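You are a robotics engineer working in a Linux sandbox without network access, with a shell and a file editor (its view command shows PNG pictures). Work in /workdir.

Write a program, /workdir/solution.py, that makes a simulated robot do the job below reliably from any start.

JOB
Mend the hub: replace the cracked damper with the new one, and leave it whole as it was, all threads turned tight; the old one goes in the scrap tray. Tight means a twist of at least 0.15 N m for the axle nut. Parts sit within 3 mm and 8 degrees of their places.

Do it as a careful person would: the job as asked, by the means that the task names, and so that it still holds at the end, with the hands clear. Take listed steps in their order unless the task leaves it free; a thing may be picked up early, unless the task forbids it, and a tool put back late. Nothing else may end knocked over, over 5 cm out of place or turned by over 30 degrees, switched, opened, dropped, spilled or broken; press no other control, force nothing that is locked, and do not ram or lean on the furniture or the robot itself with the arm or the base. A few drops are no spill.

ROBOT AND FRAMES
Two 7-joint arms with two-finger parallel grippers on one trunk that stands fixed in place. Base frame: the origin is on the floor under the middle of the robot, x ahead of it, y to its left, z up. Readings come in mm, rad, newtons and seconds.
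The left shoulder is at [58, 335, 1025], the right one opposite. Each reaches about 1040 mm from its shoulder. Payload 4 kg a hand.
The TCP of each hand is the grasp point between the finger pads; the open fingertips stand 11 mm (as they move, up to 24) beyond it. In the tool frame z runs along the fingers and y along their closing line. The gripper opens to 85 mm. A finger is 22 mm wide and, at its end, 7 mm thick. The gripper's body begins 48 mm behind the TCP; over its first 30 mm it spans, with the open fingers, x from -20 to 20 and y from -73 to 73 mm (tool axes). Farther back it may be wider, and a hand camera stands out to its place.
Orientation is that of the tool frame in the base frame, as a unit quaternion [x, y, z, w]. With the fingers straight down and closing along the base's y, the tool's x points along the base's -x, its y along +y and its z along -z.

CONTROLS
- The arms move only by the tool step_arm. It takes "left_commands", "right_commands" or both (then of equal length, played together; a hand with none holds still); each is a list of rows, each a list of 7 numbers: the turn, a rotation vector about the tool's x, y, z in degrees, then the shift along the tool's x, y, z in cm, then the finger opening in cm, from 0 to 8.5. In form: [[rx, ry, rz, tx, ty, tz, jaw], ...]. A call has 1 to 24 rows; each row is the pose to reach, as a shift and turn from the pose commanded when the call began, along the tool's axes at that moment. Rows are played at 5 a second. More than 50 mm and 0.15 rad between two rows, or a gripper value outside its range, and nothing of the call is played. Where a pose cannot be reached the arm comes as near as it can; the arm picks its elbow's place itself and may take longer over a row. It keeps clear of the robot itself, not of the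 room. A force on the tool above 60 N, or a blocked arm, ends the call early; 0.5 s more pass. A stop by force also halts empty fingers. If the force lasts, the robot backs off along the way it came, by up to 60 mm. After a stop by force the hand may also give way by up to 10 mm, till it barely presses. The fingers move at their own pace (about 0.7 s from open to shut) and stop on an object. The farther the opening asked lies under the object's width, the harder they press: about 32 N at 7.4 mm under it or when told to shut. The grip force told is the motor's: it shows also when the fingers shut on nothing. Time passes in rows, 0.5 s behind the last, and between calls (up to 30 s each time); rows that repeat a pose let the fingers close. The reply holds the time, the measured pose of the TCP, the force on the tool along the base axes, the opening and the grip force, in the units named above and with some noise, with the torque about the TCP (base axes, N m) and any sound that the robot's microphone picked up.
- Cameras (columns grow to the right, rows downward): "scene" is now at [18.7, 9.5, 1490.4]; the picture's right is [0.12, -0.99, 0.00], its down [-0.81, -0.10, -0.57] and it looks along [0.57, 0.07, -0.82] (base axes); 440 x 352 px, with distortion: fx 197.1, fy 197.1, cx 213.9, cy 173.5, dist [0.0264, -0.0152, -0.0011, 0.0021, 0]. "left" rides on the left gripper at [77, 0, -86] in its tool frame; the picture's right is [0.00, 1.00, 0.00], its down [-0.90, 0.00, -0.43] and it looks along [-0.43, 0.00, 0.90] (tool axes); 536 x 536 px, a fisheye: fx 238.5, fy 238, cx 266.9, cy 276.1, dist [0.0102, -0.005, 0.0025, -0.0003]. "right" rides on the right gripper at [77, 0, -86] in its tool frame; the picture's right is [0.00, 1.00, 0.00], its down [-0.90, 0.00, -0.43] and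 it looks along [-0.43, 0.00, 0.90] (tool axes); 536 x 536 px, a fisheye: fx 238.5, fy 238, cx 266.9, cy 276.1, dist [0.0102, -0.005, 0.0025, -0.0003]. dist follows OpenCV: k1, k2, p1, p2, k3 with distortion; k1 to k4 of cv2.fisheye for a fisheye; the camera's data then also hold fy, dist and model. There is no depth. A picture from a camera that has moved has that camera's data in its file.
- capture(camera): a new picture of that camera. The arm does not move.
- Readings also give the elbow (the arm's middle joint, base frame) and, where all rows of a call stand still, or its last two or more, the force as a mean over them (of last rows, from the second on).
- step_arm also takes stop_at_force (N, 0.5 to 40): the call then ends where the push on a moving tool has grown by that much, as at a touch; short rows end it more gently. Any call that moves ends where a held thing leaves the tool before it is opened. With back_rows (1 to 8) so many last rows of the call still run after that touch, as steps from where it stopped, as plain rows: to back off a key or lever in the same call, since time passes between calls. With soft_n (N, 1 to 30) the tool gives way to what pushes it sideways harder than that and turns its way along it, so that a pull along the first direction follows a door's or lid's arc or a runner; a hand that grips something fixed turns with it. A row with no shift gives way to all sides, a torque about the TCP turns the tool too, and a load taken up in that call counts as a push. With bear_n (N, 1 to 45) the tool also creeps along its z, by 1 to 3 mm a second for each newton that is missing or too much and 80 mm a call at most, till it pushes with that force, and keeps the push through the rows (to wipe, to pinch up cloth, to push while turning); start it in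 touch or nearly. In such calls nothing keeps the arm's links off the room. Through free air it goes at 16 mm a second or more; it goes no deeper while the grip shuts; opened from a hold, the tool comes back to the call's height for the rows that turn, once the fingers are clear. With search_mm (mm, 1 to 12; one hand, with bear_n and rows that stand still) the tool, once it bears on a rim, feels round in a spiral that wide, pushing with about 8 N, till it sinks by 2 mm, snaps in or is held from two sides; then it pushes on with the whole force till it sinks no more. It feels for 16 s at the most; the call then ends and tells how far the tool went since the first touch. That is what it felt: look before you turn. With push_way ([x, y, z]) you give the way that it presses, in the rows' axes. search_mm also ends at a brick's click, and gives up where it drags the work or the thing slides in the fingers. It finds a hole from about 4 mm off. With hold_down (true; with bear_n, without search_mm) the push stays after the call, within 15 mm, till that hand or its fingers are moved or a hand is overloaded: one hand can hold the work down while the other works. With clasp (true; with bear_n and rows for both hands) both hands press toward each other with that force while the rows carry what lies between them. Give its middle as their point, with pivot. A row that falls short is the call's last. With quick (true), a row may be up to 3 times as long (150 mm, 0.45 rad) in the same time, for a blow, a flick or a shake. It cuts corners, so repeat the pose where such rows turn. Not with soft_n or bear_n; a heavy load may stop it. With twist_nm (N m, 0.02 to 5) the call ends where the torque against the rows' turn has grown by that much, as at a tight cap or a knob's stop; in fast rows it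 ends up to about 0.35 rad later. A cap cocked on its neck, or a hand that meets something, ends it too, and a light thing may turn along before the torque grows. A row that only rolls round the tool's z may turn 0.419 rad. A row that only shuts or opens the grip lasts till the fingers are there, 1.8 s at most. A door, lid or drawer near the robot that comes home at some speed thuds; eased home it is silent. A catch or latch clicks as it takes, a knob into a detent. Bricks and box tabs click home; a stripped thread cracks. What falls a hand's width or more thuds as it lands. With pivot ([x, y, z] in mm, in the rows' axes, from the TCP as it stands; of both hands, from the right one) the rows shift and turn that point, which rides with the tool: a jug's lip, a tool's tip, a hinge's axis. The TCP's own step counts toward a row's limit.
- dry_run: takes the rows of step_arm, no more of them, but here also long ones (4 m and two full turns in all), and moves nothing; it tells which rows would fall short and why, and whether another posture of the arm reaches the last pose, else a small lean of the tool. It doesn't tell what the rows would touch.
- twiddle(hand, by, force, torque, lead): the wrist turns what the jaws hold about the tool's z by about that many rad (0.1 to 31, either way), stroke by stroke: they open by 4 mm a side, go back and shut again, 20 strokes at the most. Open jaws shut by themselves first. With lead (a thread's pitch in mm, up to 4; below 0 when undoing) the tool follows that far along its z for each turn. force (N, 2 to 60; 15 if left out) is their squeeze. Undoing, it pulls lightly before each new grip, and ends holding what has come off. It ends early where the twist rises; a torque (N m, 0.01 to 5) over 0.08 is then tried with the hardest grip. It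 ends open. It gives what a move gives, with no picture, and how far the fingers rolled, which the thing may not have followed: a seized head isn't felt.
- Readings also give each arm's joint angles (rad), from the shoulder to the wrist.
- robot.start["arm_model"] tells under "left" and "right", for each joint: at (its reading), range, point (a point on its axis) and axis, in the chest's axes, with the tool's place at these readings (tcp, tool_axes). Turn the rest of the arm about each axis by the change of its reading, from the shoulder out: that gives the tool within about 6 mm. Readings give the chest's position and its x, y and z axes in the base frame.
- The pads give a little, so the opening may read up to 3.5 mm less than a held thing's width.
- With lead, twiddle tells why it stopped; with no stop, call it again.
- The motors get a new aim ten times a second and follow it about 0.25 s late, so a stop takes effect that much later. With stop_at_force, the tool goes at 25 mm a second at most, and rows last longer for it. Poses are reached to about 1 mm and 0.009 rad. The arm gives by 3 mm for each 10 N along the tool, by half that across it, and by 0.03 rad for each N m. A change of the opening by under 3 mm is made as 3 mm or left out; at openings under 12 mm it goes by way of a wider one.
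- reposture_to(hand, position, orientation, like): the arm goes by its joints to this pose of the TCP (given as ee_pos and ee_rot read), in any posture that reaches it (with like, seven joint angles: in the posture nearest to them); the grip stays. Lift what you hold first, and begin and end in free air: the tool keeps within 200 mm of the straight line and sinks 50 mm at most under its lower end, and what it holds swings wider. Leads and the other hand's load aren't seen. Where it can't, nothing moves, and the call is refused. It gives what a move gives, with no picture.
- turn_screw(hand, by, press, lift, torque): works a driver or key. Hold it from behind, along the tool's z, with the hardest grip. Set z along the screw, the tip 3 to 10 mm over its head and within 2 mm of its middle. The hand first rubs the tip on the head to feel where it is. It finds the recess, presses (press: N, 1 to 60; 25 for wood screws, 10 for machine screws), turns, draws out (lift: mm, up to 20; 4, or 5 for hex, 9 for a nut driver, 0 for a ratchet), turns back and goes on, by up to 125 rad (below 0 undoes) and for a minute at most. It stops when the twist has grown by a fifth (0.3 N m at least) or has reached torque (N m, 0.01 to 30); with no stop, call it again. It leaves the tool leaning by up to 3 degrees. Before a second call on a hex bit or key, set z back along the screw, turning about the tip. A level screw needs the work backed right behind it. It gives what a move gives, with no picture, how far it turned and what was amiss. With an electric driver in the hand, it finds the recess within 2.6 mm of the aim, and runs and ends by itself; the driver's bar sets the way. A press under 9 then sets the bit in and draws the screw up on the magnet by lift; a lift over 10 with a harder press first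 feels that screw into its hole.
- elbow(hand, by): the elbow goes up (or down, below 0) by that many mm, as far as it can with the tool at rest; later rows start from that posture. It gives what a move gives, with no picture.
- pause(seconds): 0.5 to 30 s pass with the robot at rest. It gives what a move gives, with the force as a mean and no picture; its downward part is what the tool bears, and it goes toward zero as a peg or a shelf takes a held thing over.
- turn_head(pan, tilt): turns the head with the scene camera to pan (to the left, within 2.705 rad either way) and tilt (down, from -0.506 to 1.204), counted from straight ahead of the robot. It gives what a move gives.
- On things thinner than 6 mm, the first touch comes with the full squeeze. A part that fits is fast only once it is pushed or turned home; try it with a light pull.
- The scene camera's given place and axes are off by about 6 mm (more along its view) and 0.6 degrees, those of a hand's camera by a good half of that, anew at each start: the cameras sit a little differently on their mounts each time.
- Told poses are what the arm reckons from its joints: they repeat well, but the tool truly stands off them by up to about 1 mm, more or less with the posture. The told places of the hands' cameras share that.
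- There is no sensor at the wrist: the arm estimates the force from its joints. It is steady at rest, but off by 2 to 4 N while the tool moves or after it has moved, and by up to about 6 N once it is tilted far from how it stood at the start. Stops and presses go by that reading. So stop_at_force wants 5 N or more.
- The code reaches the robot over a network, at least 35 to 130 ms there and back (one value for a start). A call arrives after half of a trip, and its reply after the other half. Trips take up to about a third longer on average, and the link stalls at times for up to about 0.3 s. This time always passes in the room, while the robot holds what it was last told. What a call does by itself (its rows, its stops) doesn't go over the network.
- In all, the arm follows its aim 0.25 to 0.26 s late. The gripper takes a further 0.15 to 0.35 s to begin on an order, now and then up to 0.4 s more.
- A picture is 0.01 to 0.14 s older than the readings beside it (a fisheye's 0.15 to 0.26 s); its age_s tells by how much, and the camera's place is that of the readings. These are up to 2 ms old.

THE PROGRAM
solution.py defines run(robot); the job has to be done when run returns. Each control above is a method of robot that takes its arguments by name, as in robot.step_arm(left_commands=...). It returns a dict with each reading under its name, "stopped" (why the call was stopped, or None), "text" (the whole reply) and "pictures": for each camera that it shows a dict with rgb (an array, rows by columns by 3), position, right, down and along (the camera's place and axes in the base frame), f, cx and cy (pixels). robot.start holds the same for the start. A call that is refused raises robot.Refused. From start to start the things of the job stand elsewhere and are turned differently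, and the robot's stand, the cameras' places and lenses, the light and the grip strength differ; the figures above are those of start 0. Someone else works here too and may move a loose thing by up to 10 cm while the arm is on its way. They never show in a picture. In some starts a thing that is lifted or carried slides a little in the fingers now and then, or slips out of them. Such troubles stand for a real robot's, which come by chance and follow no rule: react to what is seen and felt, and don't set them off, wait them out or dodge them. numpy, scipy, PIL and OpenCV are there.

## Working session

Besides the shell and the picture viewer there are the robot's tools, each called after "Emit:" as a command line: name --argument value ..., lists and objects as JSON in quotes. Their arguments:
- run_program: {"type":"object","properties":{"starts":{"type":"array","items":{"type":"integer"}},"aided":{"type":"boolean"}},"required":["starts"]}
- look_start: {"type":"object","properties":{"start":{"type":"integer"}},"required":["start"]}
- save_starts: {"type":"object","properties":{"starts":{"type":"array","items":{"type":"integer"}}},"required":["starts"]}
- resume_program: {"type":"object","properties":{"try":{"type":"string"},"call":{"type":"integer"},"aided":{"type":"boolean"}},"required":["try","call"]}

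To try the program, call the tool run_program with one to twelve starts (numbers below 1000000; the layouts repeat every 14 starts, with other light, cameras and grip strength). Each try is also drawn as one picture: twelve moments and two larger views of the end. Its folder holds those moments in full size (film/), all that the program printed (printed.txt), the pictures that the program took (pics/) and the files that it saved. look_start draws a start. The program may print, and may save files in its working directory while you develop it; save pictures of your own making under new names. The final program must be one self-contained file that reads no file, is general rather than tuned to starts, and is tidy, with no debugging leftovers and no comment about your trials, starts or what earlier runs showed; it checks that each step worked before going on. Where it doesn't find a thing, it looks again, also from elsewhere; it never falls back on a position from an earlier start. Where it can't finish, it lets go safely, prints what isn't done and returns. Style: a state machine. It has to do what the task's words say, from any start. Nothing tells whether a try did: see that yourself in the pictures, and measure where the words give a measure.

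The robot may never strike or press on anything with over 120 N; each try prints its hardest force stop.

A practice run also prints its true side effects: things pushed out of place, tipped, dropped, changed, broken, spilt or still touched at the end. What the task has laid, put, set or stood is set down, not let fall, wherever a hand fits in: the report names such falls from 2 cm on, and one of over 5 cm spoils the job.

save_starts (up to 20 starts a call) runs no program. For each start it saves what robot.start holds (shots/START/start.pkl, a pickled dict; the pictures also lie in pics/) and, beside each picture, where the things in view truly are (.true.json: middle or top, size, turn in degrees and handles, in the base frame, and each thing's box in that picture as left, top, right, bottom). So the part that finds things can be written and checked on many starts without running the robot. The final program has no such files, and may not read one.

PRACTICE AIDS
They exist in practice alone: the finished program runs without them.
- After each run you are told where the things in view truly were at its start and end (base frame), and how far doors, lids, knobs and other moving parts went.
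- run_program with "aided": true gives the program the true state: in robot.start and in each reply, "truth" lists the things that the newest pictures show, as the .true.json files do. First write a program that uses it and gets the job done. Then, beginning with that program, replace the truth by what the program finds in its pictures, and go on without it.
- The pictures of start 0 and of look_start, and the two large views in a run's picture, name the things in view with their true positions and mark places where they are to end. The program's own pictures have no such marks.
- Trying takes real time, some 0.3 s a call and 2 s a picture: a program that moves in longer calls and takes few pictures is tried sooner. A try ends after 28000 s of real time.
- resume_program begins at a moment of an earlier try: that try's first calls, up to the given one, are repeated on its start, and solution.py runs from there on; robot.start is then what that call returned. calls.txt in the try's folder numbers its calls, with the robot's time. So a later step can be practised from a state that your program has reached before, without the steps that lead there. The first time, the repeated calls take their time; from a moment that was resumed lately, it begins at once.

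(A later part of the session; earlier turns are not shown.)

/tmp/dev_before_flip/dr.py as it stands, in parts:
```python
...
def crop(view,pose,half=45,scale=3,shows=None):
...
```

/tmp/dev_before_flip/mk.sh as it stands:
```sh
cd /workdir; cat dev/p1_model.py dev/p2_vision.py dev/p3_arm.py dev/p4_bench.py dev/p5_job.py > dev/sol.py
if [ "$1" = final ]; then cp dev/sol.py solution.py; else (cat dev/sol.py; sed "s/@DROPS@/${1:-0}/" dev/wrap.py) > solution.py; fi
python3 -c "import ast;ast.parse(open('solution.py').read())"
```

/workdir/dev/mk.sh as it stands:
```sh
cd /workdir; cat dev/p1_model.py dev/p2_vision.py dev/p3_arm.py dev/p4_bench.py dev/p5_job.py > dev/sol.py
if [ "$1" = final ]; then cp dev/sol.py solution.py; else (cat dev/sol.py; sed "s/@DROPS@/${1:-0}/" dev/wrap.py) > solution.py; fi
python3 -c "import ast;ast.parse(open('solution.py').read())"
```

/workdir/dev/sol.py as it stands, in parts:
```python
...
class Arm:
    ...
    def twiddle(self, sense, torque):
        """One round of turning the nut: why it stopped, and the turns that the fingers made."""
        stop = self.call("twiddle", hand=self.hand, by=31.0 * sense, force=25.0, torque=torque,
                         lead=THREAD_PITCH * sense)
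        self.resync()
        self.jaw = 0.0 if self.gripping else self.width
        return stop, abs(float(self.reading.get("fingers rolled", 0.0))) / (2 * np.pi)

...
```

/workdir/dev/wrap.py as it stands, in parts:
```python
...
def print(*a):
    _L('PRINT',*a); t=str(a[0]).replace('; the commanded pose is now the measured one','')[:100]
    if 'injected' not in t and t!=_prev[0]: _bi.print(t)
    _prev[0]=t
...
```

View /workdir/runs/039_start149/film.png

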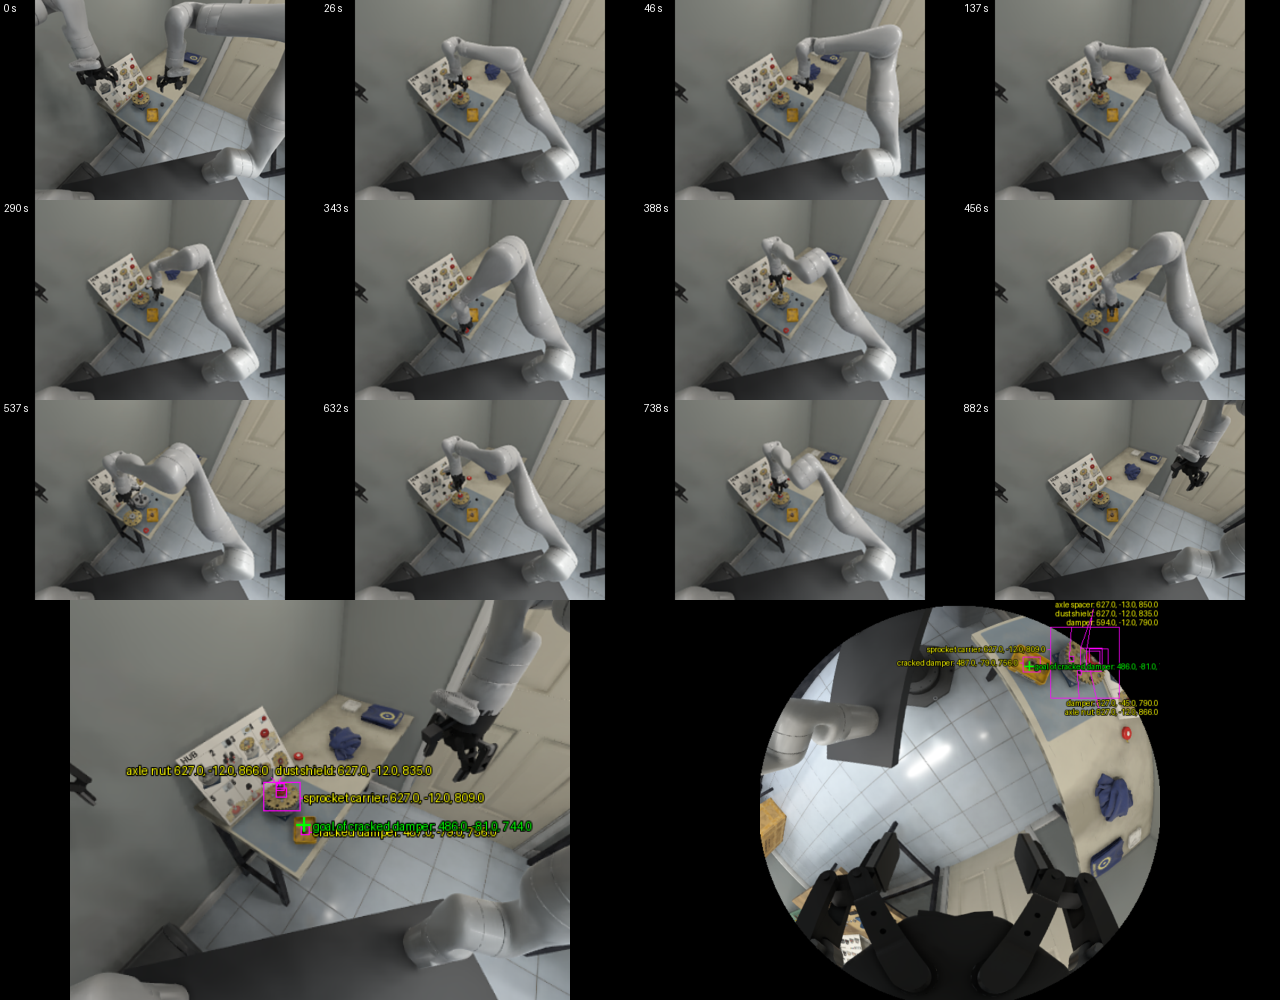

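```bash
cd /workdir; ls runs/039_start152 runs/039_start152/pics | head -70; grep -n -i "left the tool\|thud" runs/039_start149/calls.txt | cut -c1-200 | head; head -5 runs/039_start152/calls.txt | cut -c1-200
```

```text
runs/039_start152:
calls.txt
film
film.png
pics
printed.txt
solution.py

runs/039_start152/pics:
000_left.json
000_left.png
000_right.json
000_right.png
000_scene.json
000_scene.png
005_left.json
005_left.png
008_left.json
008_left.png
010_left.json
010_left.png
013_left.json
013_left.png
021_left.json
021_left.png
023_left.json
023_left.png
026_left.json
026_left.png
050_left.json
050_left.png
066_left.json
066_left.png
083_left.json
083_left.png
087_left.json
087_left.png
089_left.json
089_left.png
092_left.json
092_left.png
107_left.json
107_left.png
110_left.json
110_left.png
125_left.json
125_left.png
129_left.json
129_left.png
151_left.json
151_left.png
160_left.json
160_left.png
179_left.json
179_left.png
187_left.json
187_left.png
189_left.json
189_left.png
192_left.json
192_left.png
194_left.json
194_left.png
196_left.json
196_left.png
198_left.json
198_left.png
201_left.json
201_left.png
223_left.json
1 2.5 s step_arm
2 10.9 s reposture_to
3 13.5 s step_arm
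4 13.6 s capture
5 18.0 s step_arm
```

```bash
cd /workdir && python3 - <<'E'
from PIL import Image
d='runs/039_start152/pics/'
ims=[Image.open(d+n+'_left.png').convert('RGB') for n in('066','179','187','201')]
W=Image.new('RGB',(536*2,536*2))
for i,m in enumerate(ims): W.paste(m,(536*(i%2),536*(i//2)))
W.save('/tmp/m152.png')
E
sed -n 174,190p runs/039_start152/calls.txt
```

```text
174 518.4 s capture
175 522.6 s step_arm
176 522.6 s capture
177 526.5 s step_arm
178 528.4 s step_arm
179 528.5 s capture
180 529.7 s step_arm
181 531.9 s step_arm
182 533.8 s step_arm
183 535.3 s step_arm
184 537.3 s step_arm
185 539.5 s step_arm
186 540.5 s step_arm
187 544.2 s step_arm
188 546.0 s step_arm
189 550.0 s step_arm
190 551.5 s step_arm
```

View /tmp/m152.png

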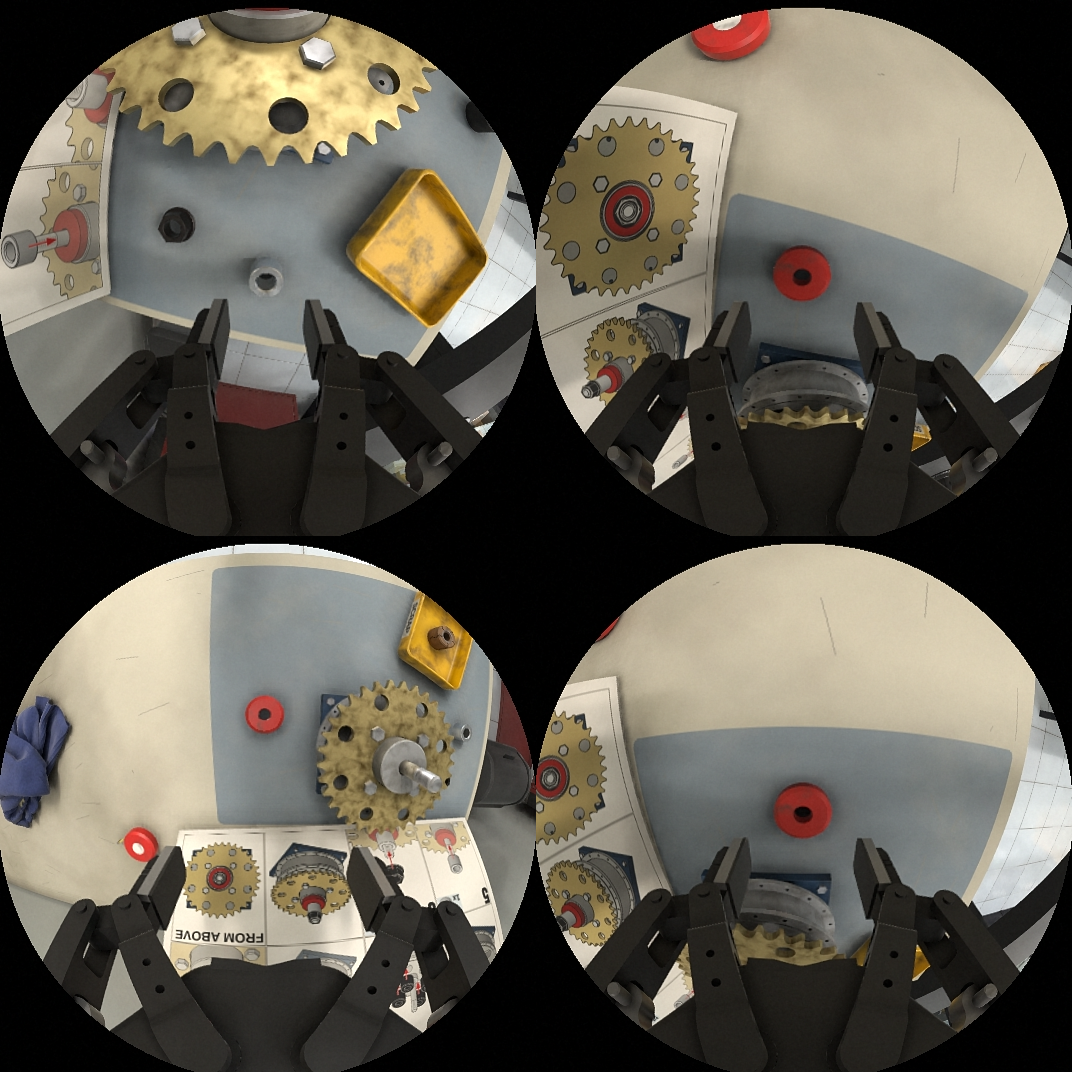

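Emit:
run_program --starts '[160,161,162,163,164,165,166,167,168,169,170,171]'

```text
start 160: the program ran to its end; ended at 864 s after 247 calls; force stops 0; side effects: none; picture: runs/040_start160/film.png
truly, at the start (base frame, mm): damper middle [518.0, -68.0, 752.0], turned -170.0 degrees; sprocket carrier middle [663.0, -48.0, 809.0], turned -45.0 degrees; dust shield middle [663.0, -48.0, 835.0], turned -45.0 degrees; axle spacer middle [663.0, -48.0, 850.0], turned -45.0 degrees; axle nut middle [663.0, -48.0, 866.0], turned -45.0 degrees; scrap tray top [579.0, 50.0, 744.0], turned -171.0 degrees; scrap tray middle [579.0, 50.0, 753.0], turned -171.0 degrees
truly, at the end (base frame, mm): damper middle [630.0, -47.0, 790.0], turned 161.0 degrees; sprocket carrier middle [663.0, -47.0, 809.0], turned -45.0 degrees; dust shield middle [663.0, -47.0, 835.0], turned -45.0 degrees; axle spacer middle [663.0, -48.0, 850.0], turned -45.0 degrees; axle nut middle [663.0, -48.0, 866.0], turned 88.0 degrees; cracked damper middle [582.0, 52.0, 756.0], turned 53.0 degrees; scrap tray top [581.0, 51.0, 744.0], turned -171.0 degrees
fetch: the jaws did not shut on the axle nut
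The hub is mended.

start 161: the program ran to its end; ended at 800 s after 223 calls; force stops 0; side effects: none; picture: runs/040_start161/film.png
truly, at the start (base frame, mm): damper middle [576.0, -25.0, 752.0], turned -105.0 degrees; sprocket carrier middle [698.0, -83.0, 809.0], turned -45.0 degrees; dust shield middle [698.0, -83.0, 835.0], turned -45.0 degrees; axle spacer middle [698.0, -83.0, 850.0], turned -45.0 degrees; axle nut middle [698.0, -83.0, 866.0], turned -45.0 degrees; scrap tray top [615.0, -217.0, 744.0], turned -4.0 degrees; scrap tray middle [615.0, -217.0, 753.0], turned -4.0 degrees
truly, at the end (base frame, mm): damper middle [665.0, -83.0, 790.0], turned -148.0 degrees; sprocket carrier middle [697.0, -83.0, 809.0], turned -45.0 degrees; dust shield middle [698.0, -82.0, 835.0], turned -45.0 degrees; axle spacer middle [698.0, -83.0, 850.0], turned -45.0 degrees; axle nut middle [698.0, -83.0, 866.0], turned -70.0 degrees; cracked damper middle [618.0, -216.0, 756.0], turned 40.0 degrees; scrap tray top [617.0, -216.0, 744.0], turned -4.0 degrees
The hub is mended.

start 162: the program ran to its end; ended at 824 s after 223 calls; force stops 0; side effects: none; picture: runs/040_start162/film.png
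truly, at the start (base frame, mm): damper middle [680.0, -176.0, 752.0], turned 65.0 degrees; sprocket carrier middle [592.0, -48.0, 809.0], turned -45.0 degrees; dust shield middle [592.0, -48.0, 835.0], turned -45.0 degrees; axle spacer middle [592.0, -48.0, 850.0], turned -45.0 degrees; axle nut middle [592.0, -48.0, 866.0], turned -45.0 degrees; scrap tray top [463.0, -108.0, 744.0], turned 166.0 degrees; scrap tray middle [463.0, -108.0, 753.0], turned 166.0 degrees
truly, at the end (base frame, mm): sprocket carrier middle [592.0, -47.0, 809.0], turned -45.0 degrees; dust shield middle [592.0, -47.0, 835.0], turned -45.0 degrees; axle spacer middle [592.0, -47.0, 850.0], turned -46.0 degrees; axle nut middle [592.0, -48.0, 866.0], turned -78.0 degrees; cracked damper middle [465.0, -106.0, 756.0], turned 31.0 degrees; scrap tray top [463.0, -108.0, 744.0], turned 166.0 degrees
The hub is mended.

start 163: the program ran to its end; ended at 800 s after 219 calls; force stops 0; side effects: none; picture: runs/040_start163/film.png
truly, at the start (base frame, mm): damper middle [571.0, -177.0, 752.0], turned -154.0 degrees; sprocket carrier middle [627.0, -12.0, 809.0], turned -45.0 degrees; dust shield middle [627.0, -12.0, 835.0], turned -45.0 degrees; axle nut middle [627.0, -12.0, 866.0], turned -45.0 degrees; scrap tray top [486.0, -82.0, 744.0], turned -9.0 degrees; scrap tray middle [486.0, -82.0, 753.0], turned -9.0 degrees; leaflet middle [784.0, 122.0, 873.0], turned -45.0 degrees
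truly, at the end (base frame, mm): damper middle [594.0, -12.0, 790.0], turned 176.0 degrees; sprocket carrier middle [627.0, -12.0, 809.0], turned -45.0 degrees; dust shield middle [627.0, -12.0, 835.0], turned -45.0 degrees; axle spacer middle [627.0, -12.0, 850.0], turned -46.0 degrees; axle nut middle [627.0, -12.0, 866.0], turned -74.0 degrees; cracked damper middle [488.0, -81.0, 756.0], turned 36.0 degrees; scrap tray top [487.0, -81.0, 744.0], turned -9.0 degrees
The hub is mended.

start 164: the program ran to its end; ended at 853 s after 225 calls; force stops 0; side effects: none; picture: runs/040_start164/film.png
truly, at the start (base frame, mm): damper middle [636.0, -190.0, 752.0], turned -27.0 degrees; sprocket carrier middle [627.0, -12.0, 809.0], turned -45.0 degrees; dust shield middle [627.0, -12.0, 835.0], turned -45.0 degrees; axle nut middle [627.0, -12.0, 866.0], turned -45.0 degrees; scrap tray top [543.0, 74.0, 744.0], turned 24.0 degrees; scrap tray middle [543.0, 74.0, 753.0], turned 24.0 degrees; leaflet middle [785.0, 113.0, 873.0], turned -48.0 degrees
truly, at the end (base frame, mm): damper middle [594.0, -12.0, 790.0], turned -39.0 degrees; damper middle [627.0, -45.0, 790.0], turned -45.0 degrees; sprocket carrier middle [627.0, -12.0, 809.0], turned -45.0 degrees; dust shield middle [627.0, -12.0, 835.0], turned -45.0 degrees; axle spacer middle [628.0, -12.0, 850.0], turned -46.0 degrees; axle nut middle [627.0, -12.0, 866.0], turned -77.0 degrees; cracked damper middle [547.0, 77.0, 756.0], turned 68.0 degrees; scrap tray top [545.0, 76.0, 744.0], turned 24.0 degrees
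The hub is mended.

start 165: the program ran to its end; ended at 778 s after 224 calls; force stops 0; side effects: none; picture: runs/040_start165/film.png
truly, at the start (base frame, mm): damper middle [468.0, 412.0, 752.0], turned 50.0 degrees; sprocket carrier middle [452.0, 585.0, 809.0], turned 0.0 degrees; dust shield middle [452.0, 585.0, 835.0], turned 0.0 degrees; axle spacer middle [452.0, 585.0, 850.0], turned 0.0 degrees; axle nut middle [452.0, 585.0, 866.0], turned 0.0 degrees; scrap tray top [325.0, 495.0, 744.0], turned 15.0 degrees; scrap tray middle [325.0, 495.0, 753.0], turned 15.0 degrees; leaflet middle [473.0, 794.0, 873.0], turned 0.0 degrees
truly, at the end (base frame, mm): sprocket carrier middle [451.0, 586.0, 809.0], turned 0.0 degrees; dust shield middle [452.0, 585.0, 835.0], turned 9.0 degrees; axle spacer middle [452.0, 585.0, 850.0], turned 0.0 degrees; axle nut middle [452.0, 585.0, 866.0], turned 93.0 degrees; cracked damper middle [330.0, 495.0, 756.0], turned 59.0 degrees; scrap tray top [325.0, 495.0, 744.0], turned 15.0 degrees; scrap tray middle [325.0, 495.0, 753.0], turned 15.0 degrees
The hub is mended.

start 166: the program ran to its end; ended at 805 s after 222 calls; force stops 0; side effects: none; picture: runs/040_start166/film.png
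truly, at the start (base frame, mm): damper middle [504.0, -54.0, 752.0], turned 29.0 degrees; sprocket carrier middle [592.0, 94.0, 809.0], turned -45.0 degrees; dust shield middle [592.0, 94.0, 835.0], turned -45.0 degrees; axle spacer middle [592.0, 94.0, 850.0], turned -45.0 degrees; axle nut middle [592.0, 94.0, 866.0], turned -45.0 degrees; scrap tray top [423.0, 50.0, 744.0], turned 26.0 degrees; scrap tray middle [423.0, 50.0, 753.0], turned 26.0 degrees
truly, at the end (base frame, mm): sprocket carrier middle [592.0, 94.0, 809.0], turned -45.0 degrees; dust shield middle [592.0, 93.0, 835.0], turned -45.0 degrees; axle spacer middle [591.0, 94.0, 850.0], turned -45.0 degrees; axle nut middle [592.0, 94.0, 866.0], turned 105.0 degrees; cracked damper middle [424.0, 51.0, 756.0], turned -109.0 degrees; scrap tray top [424.0, 50.0, 744.0], turned 26.0 degrees
The hub is mended.

start 167: the program ran to its end; ended at 793 s after 221 calls; force stops 0; side effects: none; picture: runs/040_start167/film.png
truly, at the start (base frame, mm): damper middle [487.0, -214.0, 752.0], turned 45.0 degrees; sprocket carrier middle [556.0, -12.0, 809.0], turned -45.0 degrees; dust shield middle [556.0, -12.0, 835.0], turned -45.0 degrees; axle spacer middle [556.0, -12.0, 850.0], turned -45.0 degrees; axle nut middle [556.0, -12.0, 866.0], turned -45.0 degrees; scrap tray top [400.0, -19.0, 744.0], turned 121.0 degrees; leaflet middle [698.0, 117.0, 873.0], turned -43.0 degrees; scrap tray middle [400.0, -19.0, 753.0], turned 121.0 degrees
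truly, at the end (base frame, mm): damper middle [523.0, -12.0, 790.0], turned 32.0 degrees; sprocket carrier middle [556.0, -12.0, 809.0], turned -45.0 degrees; dust shield middle [557.0, -12.0, 835.0], turned -45.0 degrees; axle spacer middle [557.0, -12.0, 850.0], turned -45.0 degrees; axle nut middle [556.0, -12.0, 866.0], turned -91.0 degrees; cracked damper middle [401.0, -19.0, 756.0], turned -14.0 degrees; scrap tray top [400.0, -19.0, 744.0], turned 121.0 degrees
The hub is mended.

start 168: the program ran to its end; ended at 799 s after 220 calls; force stops 0; side effects: none; picture: runs/040_start168/film.png
truly, at the start (base frame, mm): damper middle [526.0, 91.0, 752.0], turned -132.0 degrees; sprocket carrier middle [627.0, -12.0, 809.0], turned -45.0 degrees; dust shield middle [627.0, -12.0, 835.0], turned -45.0 degrees; axle nut middle [627.0, -12.0, 866.0], turned -45.0 degrees; scrap tray top [497.0, -68.0, 744.0], turned 79.0 degrees; scrap tray middle [497.0, -68.0, 753.0], turned 79.0 degrees
truly, at the end (base frame, mm): damper middle [594.0, -12.0, 790.0], turned -176.0 degrees; damper middle [627.0, -45.0, 790.0], turned -45.0 degrees; sprocket carrier middle [628.0, -12.0, 809.0], turned -45.0 degrees; dust shield middle [627.0, -12.0, 835.0], turned -54.0 degrees; axle spacer middle [627.0, -12.0, 850.0], turned -45.0 degrees; axle nut middle [627.0, -12.0, 866.0], turned -77.0 degrees; cracked damper middle [499.0, -67.0, 756.0], turned -56.0 degrees; scrap tray top [498.0, -68.0, 744.0], turned 79.0 degrees
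The hub is mended.

start 169: the program ran to its end; ended at 808 s after 222 calls; force stops 0; side effects: none; picture: runs/040_start169/film.png
truly, at the start (base frame, mm): damper middle [558.0, 145.0, 752.0], turned -80.0 degrees; sprocket carrier middle [663.0, 23.0, 809.0], turned -45.0 degrees; dust shield middle [663.0, 23.0, 835.0], turned -45.0 degrees; axle spacer middle [663.0, 23.0, 850.0], turned -45.0 degrees; axle nut middle [663.0, 23.0, 866.0], turned -45.0 degrees; scrap tray top [513.0, -18.0, 744.0], turned 65.0 degrees; scrap tray middle [513.0, -18.0, 753.0], turned 65.0 degrees
truly, at the end (base frame, mm): sprocket carrier middle [663.0, 23.0, 809.0], turned -45.0 degrees; dust shield middle [662.0, 23.0, 835.0], turned 105.0 degrees; axle spacer middle [662.0, 23.0, 850.0], turned -45.0 degrees; axle nut middle [663.0, 23.0, 866.0], turned -76.0 degrees; cracked damper middle [516.0, -17.0, 756.0], turned -68.0 degrees; scrap tray top [514.0, -19.0, 744.0], turned 65.0 degrees
The hub is mended.

start 170: the program ran to its end; ended at 790 s after 224 calls; force stops 0; side effects: none; picture: runs/040_start170/film.png
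truly, at the start (base frame, mm): damper middle [600.0, -24.0, 752.0], turned 86.0 degrees; sprocket carrier middle [663.0, 94.0, 809.0], turned -45.0 degrees; dust shield middle [663.0, 94.0, 835.0], turned -45.0 degrees; axle spacer middle [663.0, 94.0, 850.0], turned -45.0 degrees; axle nut middle [663.0, 94.0, 866.0], turned -45.0 degrees; scrap tray top [516.0, 58.0, 744.0], turned 133.0 degrees; scrap tray middle [516.0, 58.0, 753.0], turned 133.0 degrees
truly, at the end (base frame, mm): sprocket carrier middle [663.0, 94.0, 809.0], turned -45.0 degrees; dust shield middle [663.0, 93.0, 835.0], turned -27.0 degrees; axle spacer middle [662.0, 94.0, 850.0], turned -42.0 degrees; axle nut middle [663.0, 94.0, 866.0], turned 109.0 degrees; cracked damper middle [516.0, 61.0, 756.0], turned -2.0 degrees; scrap tray top [517.0, 57.0, 744.0], turned 133.0 degrees
The hub is mended.

start 171: the program ran to its end; ended at 849 s after 242 calls; force stops 0; side effects: none; picture: runs/040_start171/film.png
truly, at the start (base frame, mm): damper middle [689.0, 7.0, 752.0], turned -107.0 degrees; sprocket carrier middle [663.0, 165.0, 809.0], turned -45.0 degrees; dust shield middle [663.0, 165.0, 835.0], turned -45.0 degrees; axle spacer middle [663.0, 165.0, 850.0], turned -45.0 degrees; axle nut middle [663.0, 165.0, 866.0], turned -45.0 degrees; scrap tray top [533.0, 93.0, 744.0], turned -5.0 degrees; scrap tray middle [533.0, 93.0, 753.0], turned -5.0 degrees; leaflet middle [817.0, 297.0, 873.0], turned -43.0 degrees
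truly, at the end (base frame, mm): sprocket carrier middle [663.0, 165.0, 809.0], turned -45.0 degrees; dust shield middle [663.0, 164.0, 835.0], turned -45.0 degrees; axle spacer middle [662.0, 164.0, 850.0], turned -40.0 degrees; axle nut middle [663.0, 165.0, 866.0], turned 76.0 degrees; cracked damper middle [536.0, 92.0, 756.0], turned -139.0 degrees; scrap tray top [534.0, 93.0, 744.0], turned -5.0 degrees
fetch: the jaws did not shut on the axle nut
The hub is mended.
```

```bash
cd /workdir && for s in 160 167 171 168; do echo == $s; grep -n "twiddle" runs/040_start$s/calls.txt | tr '\n' ';'; echo; grep "capture" runs/040_start$s/calls.txt | awk '{printf $1" "}'; echo; ls runs/040_start$s/pics | grep png | tr '\n' ' '; echo; done
```

```text
== 160
24:24 139.1 s twiddle;26:26 210.2 s twiddle;28:28 279.3 s twiddle;233:233 720.5 s twiddle;235:235 794.3 s twiddle;237:237 844.7 s twiddle;
4 6 8 10 16 18 20 38 53 67 70 72 74 88 91 105 109 129 137 152 174 195 202 204 206 208 210 212 214 216 218 221 241 243 245 
000_left.png 000_right.png 000_scene.png 005_right.png 008_right.png 010_right.png 013_right.png 021_right.png 023_right.png 026_right.png 049_right.png 065_right.png 081_right.png 084_right.png 086_right.png 088_right.png 104_right.png 107_right.png 122_right.png 126_right.png 148_right.png 156_right.png 172_right.png 196_right.png 218_right.png 226_right.png 228_right.png 230_right.png 232_right.png 234_right.png 236_right.png 238_right.png 241_right.png 243_right.png 246_right.png 269_right.png 271_right.png 273_right.png 
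== 167
24:24 140.8 s twiddle;26:26 211.0 s twiddle;28:28 279.6 s twiddle;207:207 650.6 s twiddle;209:209 724.1 s twiddle;211:211 774.3 s twiddle;
4 6 8 10 16 18 20 38 53 68 71 73 75 89 92 106 110 130 138 153 174 195 215 217 219 
000_left.png 000_right.png 000_scene.png 005_right.png 008_right.png 010_right.png 013_right.png 021_right.png 023_right.png 026_right.png 049_right.png 065_right.png 082_right.png 085_right.png 087_right.png 089_right.png 105_right.png 108_right.png 123_right.png 127_right.png 149_right.png 157_right.png 173_right.png 195_right.png 218_right.png 241_right.png 243_right.png 245_right.png 
== 171
24:24 142.2 s twiddle;26:26 212.6 s twiddle;28:28 265.1 s twiddle;228:228 704.0 s twiddle;230:230 777.4 s twiddle;232:232 829.5 s twiddle;
4 6 8 10 16 18 20 39 54 69 72 74 76 90 93 107 111 131 139 154 175 196 203 205 207 209 211 213 216 236 238 240 
000_left.png 000_right.png 000_scene.png 005_left.png 008_left.png 010_left.png 013_left.png 021_left.png 023_left.png 026_left.png 050_left.png 067_left.png 083_left.png 086_left.png 089_left.png 091_left.png 106_left.png 109_left.png 125_left.png 129_left.png 150_left.png 159_left.png 175_left.png 197_left.png 220_left.png 227_left.png 229_left.png 231_left.png 234_left.png 236_left.png 238_left.png 241_left.png 265_left.png 267_left.png 269_left.png 
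== 168
24:24 138.6 s twiddle;26:26 208.9 s twiddle;28:28 277.6 s twiddle;206:206 656.5 s twiddle;208:208 729.6 s twiddle;210:210 780.0 s twiddle;
4 6 8 10 16 18 20 38 53 68 71 73 75 89 92 106 110 130 138 153 174 194 214 216 218 
000_left.png 000_right.png 000_scene.png 005_right.png 008_right.png 010_right.png 013_right.png 021_right.png 023_right.png 026_right.png 049_right.png 065_right.png 082_right.png 085_right.png 087_right.png 089_right.png 105_right.png 108_right.png 123_right.png 127_right.png 149_right.png 157_right.png 173_right.png 195_right.png 217_right.png 240_right.png 242_right.png 244_right.png 
```

```bash
cd /workdir && python3 - <<'E'
from PIL import Image
W=Image.new('RGB',(400*3,400*2))
for r,(s,h,ns) in enumerate(((160,'right',('049','218','246')),(171,'left',('050','220','241')))):
    for c,n in enumerate(ns):
        m=Image.open(f'runs/040_start{s}/pics/{n}_{h}.png').convert('RGB').crop((118,120,418,420)).resize((400,400))
        W.paste(m,(400*c,400*r))
W.save('/tmp/nut.png')
E
cat > solution.py <<'E'
def run(robot):
    s=robot.start
    print('PREV',[t[:200] for t in s['text'].split('\n') if not t.startswith(('chest','head'))][:30])
    for h in('left','right'):
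        if s[h+'_ee_pos'][2]<1000:
            r=robot.twiddle(hand=h,by=3.0,force=25.0,torque=0.2,lead=1.25)
            print('AGAIN',r['stopped'],r.get('fingers rolled'),r[h+'_ee_pos'],r[h+'_wrist_torque'])
E
```

```text
(no output)
```

View /tmp/nut.png

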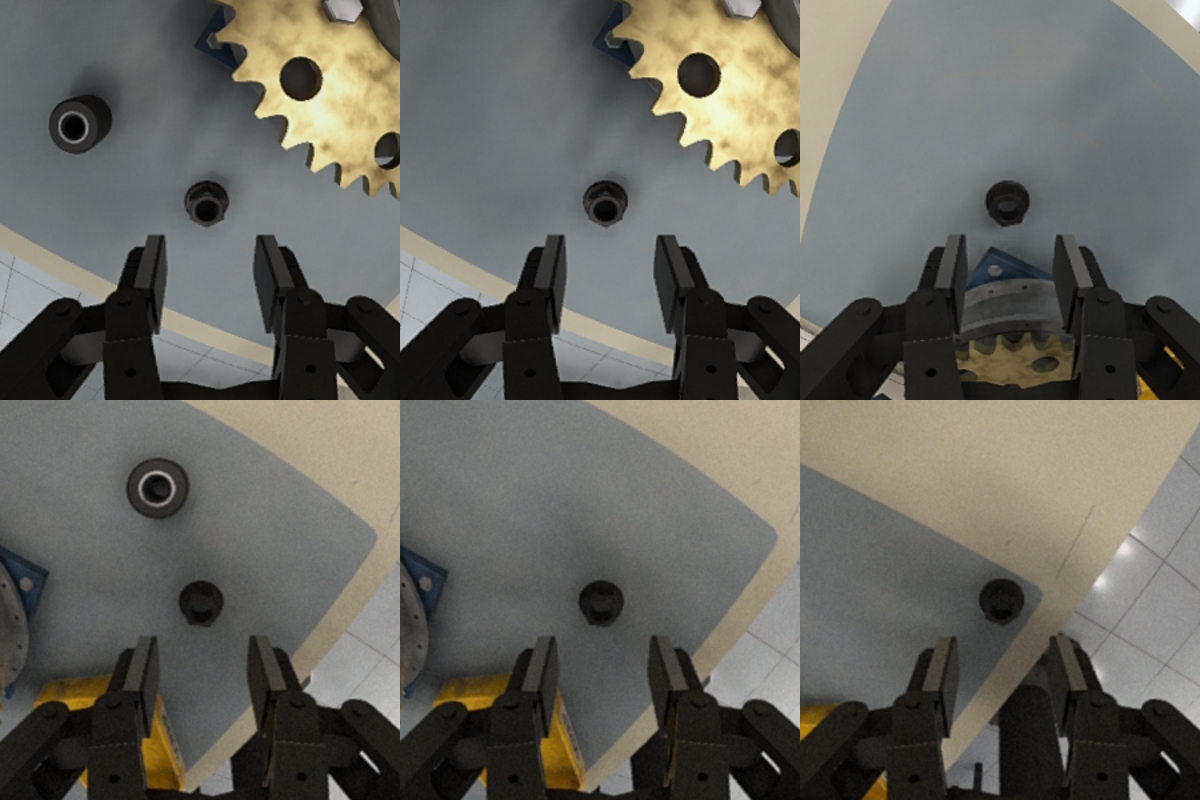

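Emit:
resume_program --try "040_start171" --call 232

```text
start 171: the program ran to its end; ended at 841 s after 1 calls; force stops 0; side effects: none; picture: runs/041_start171/film.png
truly, at the start (base frame, mm): damper middle [689.0, 7.0, 752.0], turned -107.0 degrees; sprocket carrier middle [663.0, 165.0, 809.0], turned -45.0 degrees; dust shield middle [663.0, 165.0, 835.0], turned -45.0 degrees; axle spacer middle [663.0, 165.0, 850.0], turned -45.0 degrees; axle nut middle [663.0, 165.0, 866.0], turned -45.0 degrees; scrap tray top [533.0, 93.0, 744.0], turned -5.0 degrees; scrap tray middle [533.0, 93.0, 753.0], turned -5.0 degrees; leaflet middle [817.0, 297.0, 873.0], turned -43.0 degrees
truly, at the end (base frame, mm): damper middle [630.0, 164.0, 790.0], turned -63.0 degrees; sprocket carrier middle [663.0, 165.0, 809.0], turned -45.0 degrees; dust shield middle [663.0, 164.0, 835.0], turned -45.0 degrees; axle spacer middle [662.0, 164.0, 850.0], turned -40.0 degrees; axle nut middle [663.0, 165.0, 866.0], turned 75.0 degrees; cracked damper middle [536.0, 92.0, 756.0], turned -139.0 degrees; scrap tray top [534.0, 93.0, 744.0], turned -5.0 degrees; scrap tray middle [534.0, 93.0, 753.0], turned -5.0 degrees; leaflet middle [817.0, 297.0, 873.0], turned -43.0 degrees; red tape measure middle [963.0, 51.0, 749.0], turned -20.0 degrees
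PREV ['clock: 829.5', 'left_ee_pos: [663.0, 164.9, 886.7]', 'left_ee_rot: [0.991, -0.137, -0.003, 0.003]', 'left_force: [-0.8, -0.6, -0.8]', 'left_mean force: [-0.57, -0.49, -0.78]', 'left_wrist_torque: [-0.03, 0.15, -0.01]', 'left_gripper_width: 29.1', 'left_grip_force: 0.0', 'left_joint angles: [0.262, 0.888, 0.0, 0.986, -0.005, 1.272, 0.016]', 'left_elbow: [377.0, 250.8, 1290.0]', 'right_ee_pos: [356.5, -384.4, 1149.2]', 'right_ee_rot: [0.448, 0.894, -0.001, 0.001]', 'right_force: [0.8, -0.6, -1.9]', 'right_mean force: [0.77, -0.54, -1.85]', 'right_wrist_torque: [0.34, -0.09, 0.0]', 'right_gripper_width: 85.2', 'right_grip_force: 0.0', 'right_joint angles: [-0.194, -0.031, -0.01, 1.559, 0.003, 1.613, 2.395]', 'right_elbow: [45.9, -332.8, 1445.1]', 'fingers rolled: 6.964', 'strokes: 5', 'stopped: the twist at the wrist rose to the torque asked for']
AGAIN the twist at the wrist rose to the torque asked for 0.0 [663.1, 164.9, 886.8] [0.23, -0.03, 0.09]
```

Emit:
resume_program --try "040_start167" --call 211

```text
start 167: the program ran to its end; ended at 786 s after 1 calls; force stops 0; side effects: none; picture: runs/042_start167/film.png
truly, at the start (base frame, mm): damper middle [487.0, -214.0, 752.0], turned 45.0 degrees; sprocket carrier middle [556.0, -12.0, 809.0], turned -45.0 degrees; dust shield middle [556.0, -12.0, 835.0], turned -45.0 degrees; axle spacer middle [556.0, -12.0, 850.0], turned -45.0 degrees; axle nut middle [556.0, -12.0, 866.0], turned -45.0 degrees; scrap tray top [400.0, -19.0, 744.0], turned 121.0 degrees; leaflet middle [698.0, 117.0, 873.0], turned -43.0 degrees; scrap tray middle [400.0, -19.0, 753.0], turned 121.0 degrees
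truly, at the end (base frame, mm): damper middle [523.0, -12.0, 790.0], turned 32.0 degrees; sprocket carrier middle [556.0, -12.0, 809.0], turned -45.0 degrees; dust shield middle [557.0, -12.0, 835.0], turned -45.0 degrees; axle spacer middle [557.0, -12.0, 850.0], turned -45.0 degrees; axle nut middle [556.0, -12.0, 866.0], turned -93.0 degrees; cracked damper middle [401.0, -19.0, 756.0], turned -14.0 degrees; scrap tray top [400.0, -19.0, 744.0], turned 121.0 degrees; leaflet middle [698.0, 117.0, 873.0], turned -43.0 degrees; scrap tray middle [400.0, -19.0, 753.0], turned 121.0 degrees; red tape measure middle [857.0, -126.0, 749.0], turned -20.0 degrees
PREV ['clock: 774.3', 'left_ee_pos: [354.4, 385.2, 1150.2]', 'left_ee_rot: [-0.437, 0.9, -0.001, 0.001]', 'left_force: [-0.4, 0.3, 1.0]', 'left_mean force: [-0.41, 0.36, 0.98]', 'left_wrist_torque: [-0.28, 0.01, 0.23]', 'left_gripper_width: 85.3', 'left_grip_force: 0.1', 'left_joint angles: [-0.508, -0.03, -0.302, 1.553, -0.01, 1.614, 2.442]', 'left_elbow: [44.9, 328.0, 1445.2]', 'right_ee_pos: [555.4, -11.9, 885.6]', 'right_ee_rot: [1.0, -0.01, 0.003, -0.001]', 'right_force: [-3.1, 0.3, 1.8]', 'right_mean force: [-2.91, 0.28, 1.8]', 'right_wrist_torque: [-0.16, -0.62, 0.02]', 'right_gripper_width: 29.3', 'right_grip_force: 0.1', 'right_joint angles: [0.571, 0.791, 0.003, 1.192, 0.0, 1.154, -0.588]', 'right_elbow: [314.0, -173.0, 1321.0]', 'fingers rolled: 6.51', 'strokes: 5', 'stopped: the twist at the wrist rose to the torque asked for']
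AGAIN the twist at the wrist rose to the torque asked for 0.017 [555.5, -11.8, 885.6] [-0.18, -0.55, 0.18]
```

Emit:
resume_program --try "040_start160" --call 237

```text
start 160: the program ran to its end; ended at 857 s after 1 calls; force stops 0; side effects: none; picture: runs/043_start160/film.png
truly, at the start (base frame, mm): damper middle [518.0, -68.0, 752.0], turned -170.0 degrees; sprocket carrier middle [663.0, -48.0, 809.0], turned -45.0 degrees; dust shield middle [663.0, -48.0, 835.0], turned -45.0 degrees; axle spacer middle [663.0, -48.0, 850.0], turned -45.0 degrees; axle nut middle [663.0, -48.0, 866.0], turned -45.0 degrees; scrap tray top [579.0, 50.0, 744.0], turned -171.0 degrees; scrap tray middle [579.0, 50.0, 753.0], turned -171.0 degrees
truly, at the end (base frame, mm): damper middle [630.0, -47.0, 790.0], turned 161.0 degrees; sprocket carrier middle [663.0, -47.0, 809.0], turned -45.0 degrees; dust shield middle [663.0, -47.0, 835.0], turned -45.0 degrees; axle spacer middle [663.0, -48.0, 850.0], turned -45.0 degrees; axle nut middle [663.0, -48.0, 866.0], turned 86.0 degrees; cracked damper middle [582.0, 52.0, 756.0], turned 53.0 degrees; scrap tray top [581.0, 51.0, 744.0], turned -171.0 degrees; scrap tray middle [581.0, 51.0, 753.0], turned -171.0 degrees; leaflet middle [808.0, 98.0, 873.0], turned -45.0 degrees; red tape measure middle [963.0, -161.0, 749.0], turned -20.0 degrees
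PREV ['clock: 844.7', 'left_ee_pos: [354.4, 385.4, 1149.7]', 'left_ee_rot: [-0.415, 0.91, 0.002, -0.001]', 'left_force: [1.2, 0.1, -2.7]', 'left_mean force: [1.1, 0.02, -2.74]', 'left_wrist_torque: [0.09, 0.12, -0.06]', 'left_gripper_width: 85.1', 'left_grip_force: 0.1', 'left_joint angles: [-0.55, -0.024, -0.347, 1.55, -0.005, 1.618, 2.485]', 'left_elbow: [45.9, 328.1, 1445.1]', 'right_ee_pos: [663.0, -47.3, 886.4]', 'right_ee_rot: [1.0, -0.012, -0.001, 0.001]', 'right_force: [-2.2, 0.4, 1.0]', 'right_mean force: [-1.97, 0.45, 1.09]', 'right_wrist_torque: [-0.1, -0.17, -0.2]', 'right_gripper_width: 29.3', 'right_grip_force: 0.0', 'right_joint angles: [0.442, 1.012, 0.014, 0.726, -0.01, 1.407, -0.457]', 'right_elbow: [384.9, -182.2, 1248.0]', 'fingers rolled: 6.51', 'strokes: 5', 'stopped: the twist at the wrist rose to the torque asked for']
AGAIN the twist at the wrist rose to the torque asked for 0.017 [663.3, -47.4, 886.5] [0.15, -0.22, 0.12]
```

```bash
cd /workdir && sh dev/mk.sh final && cmp solution.py dev/final_v2.py && cmp solution.py runs/040_start171/solution.py && echo identical
```

```text
identical
```

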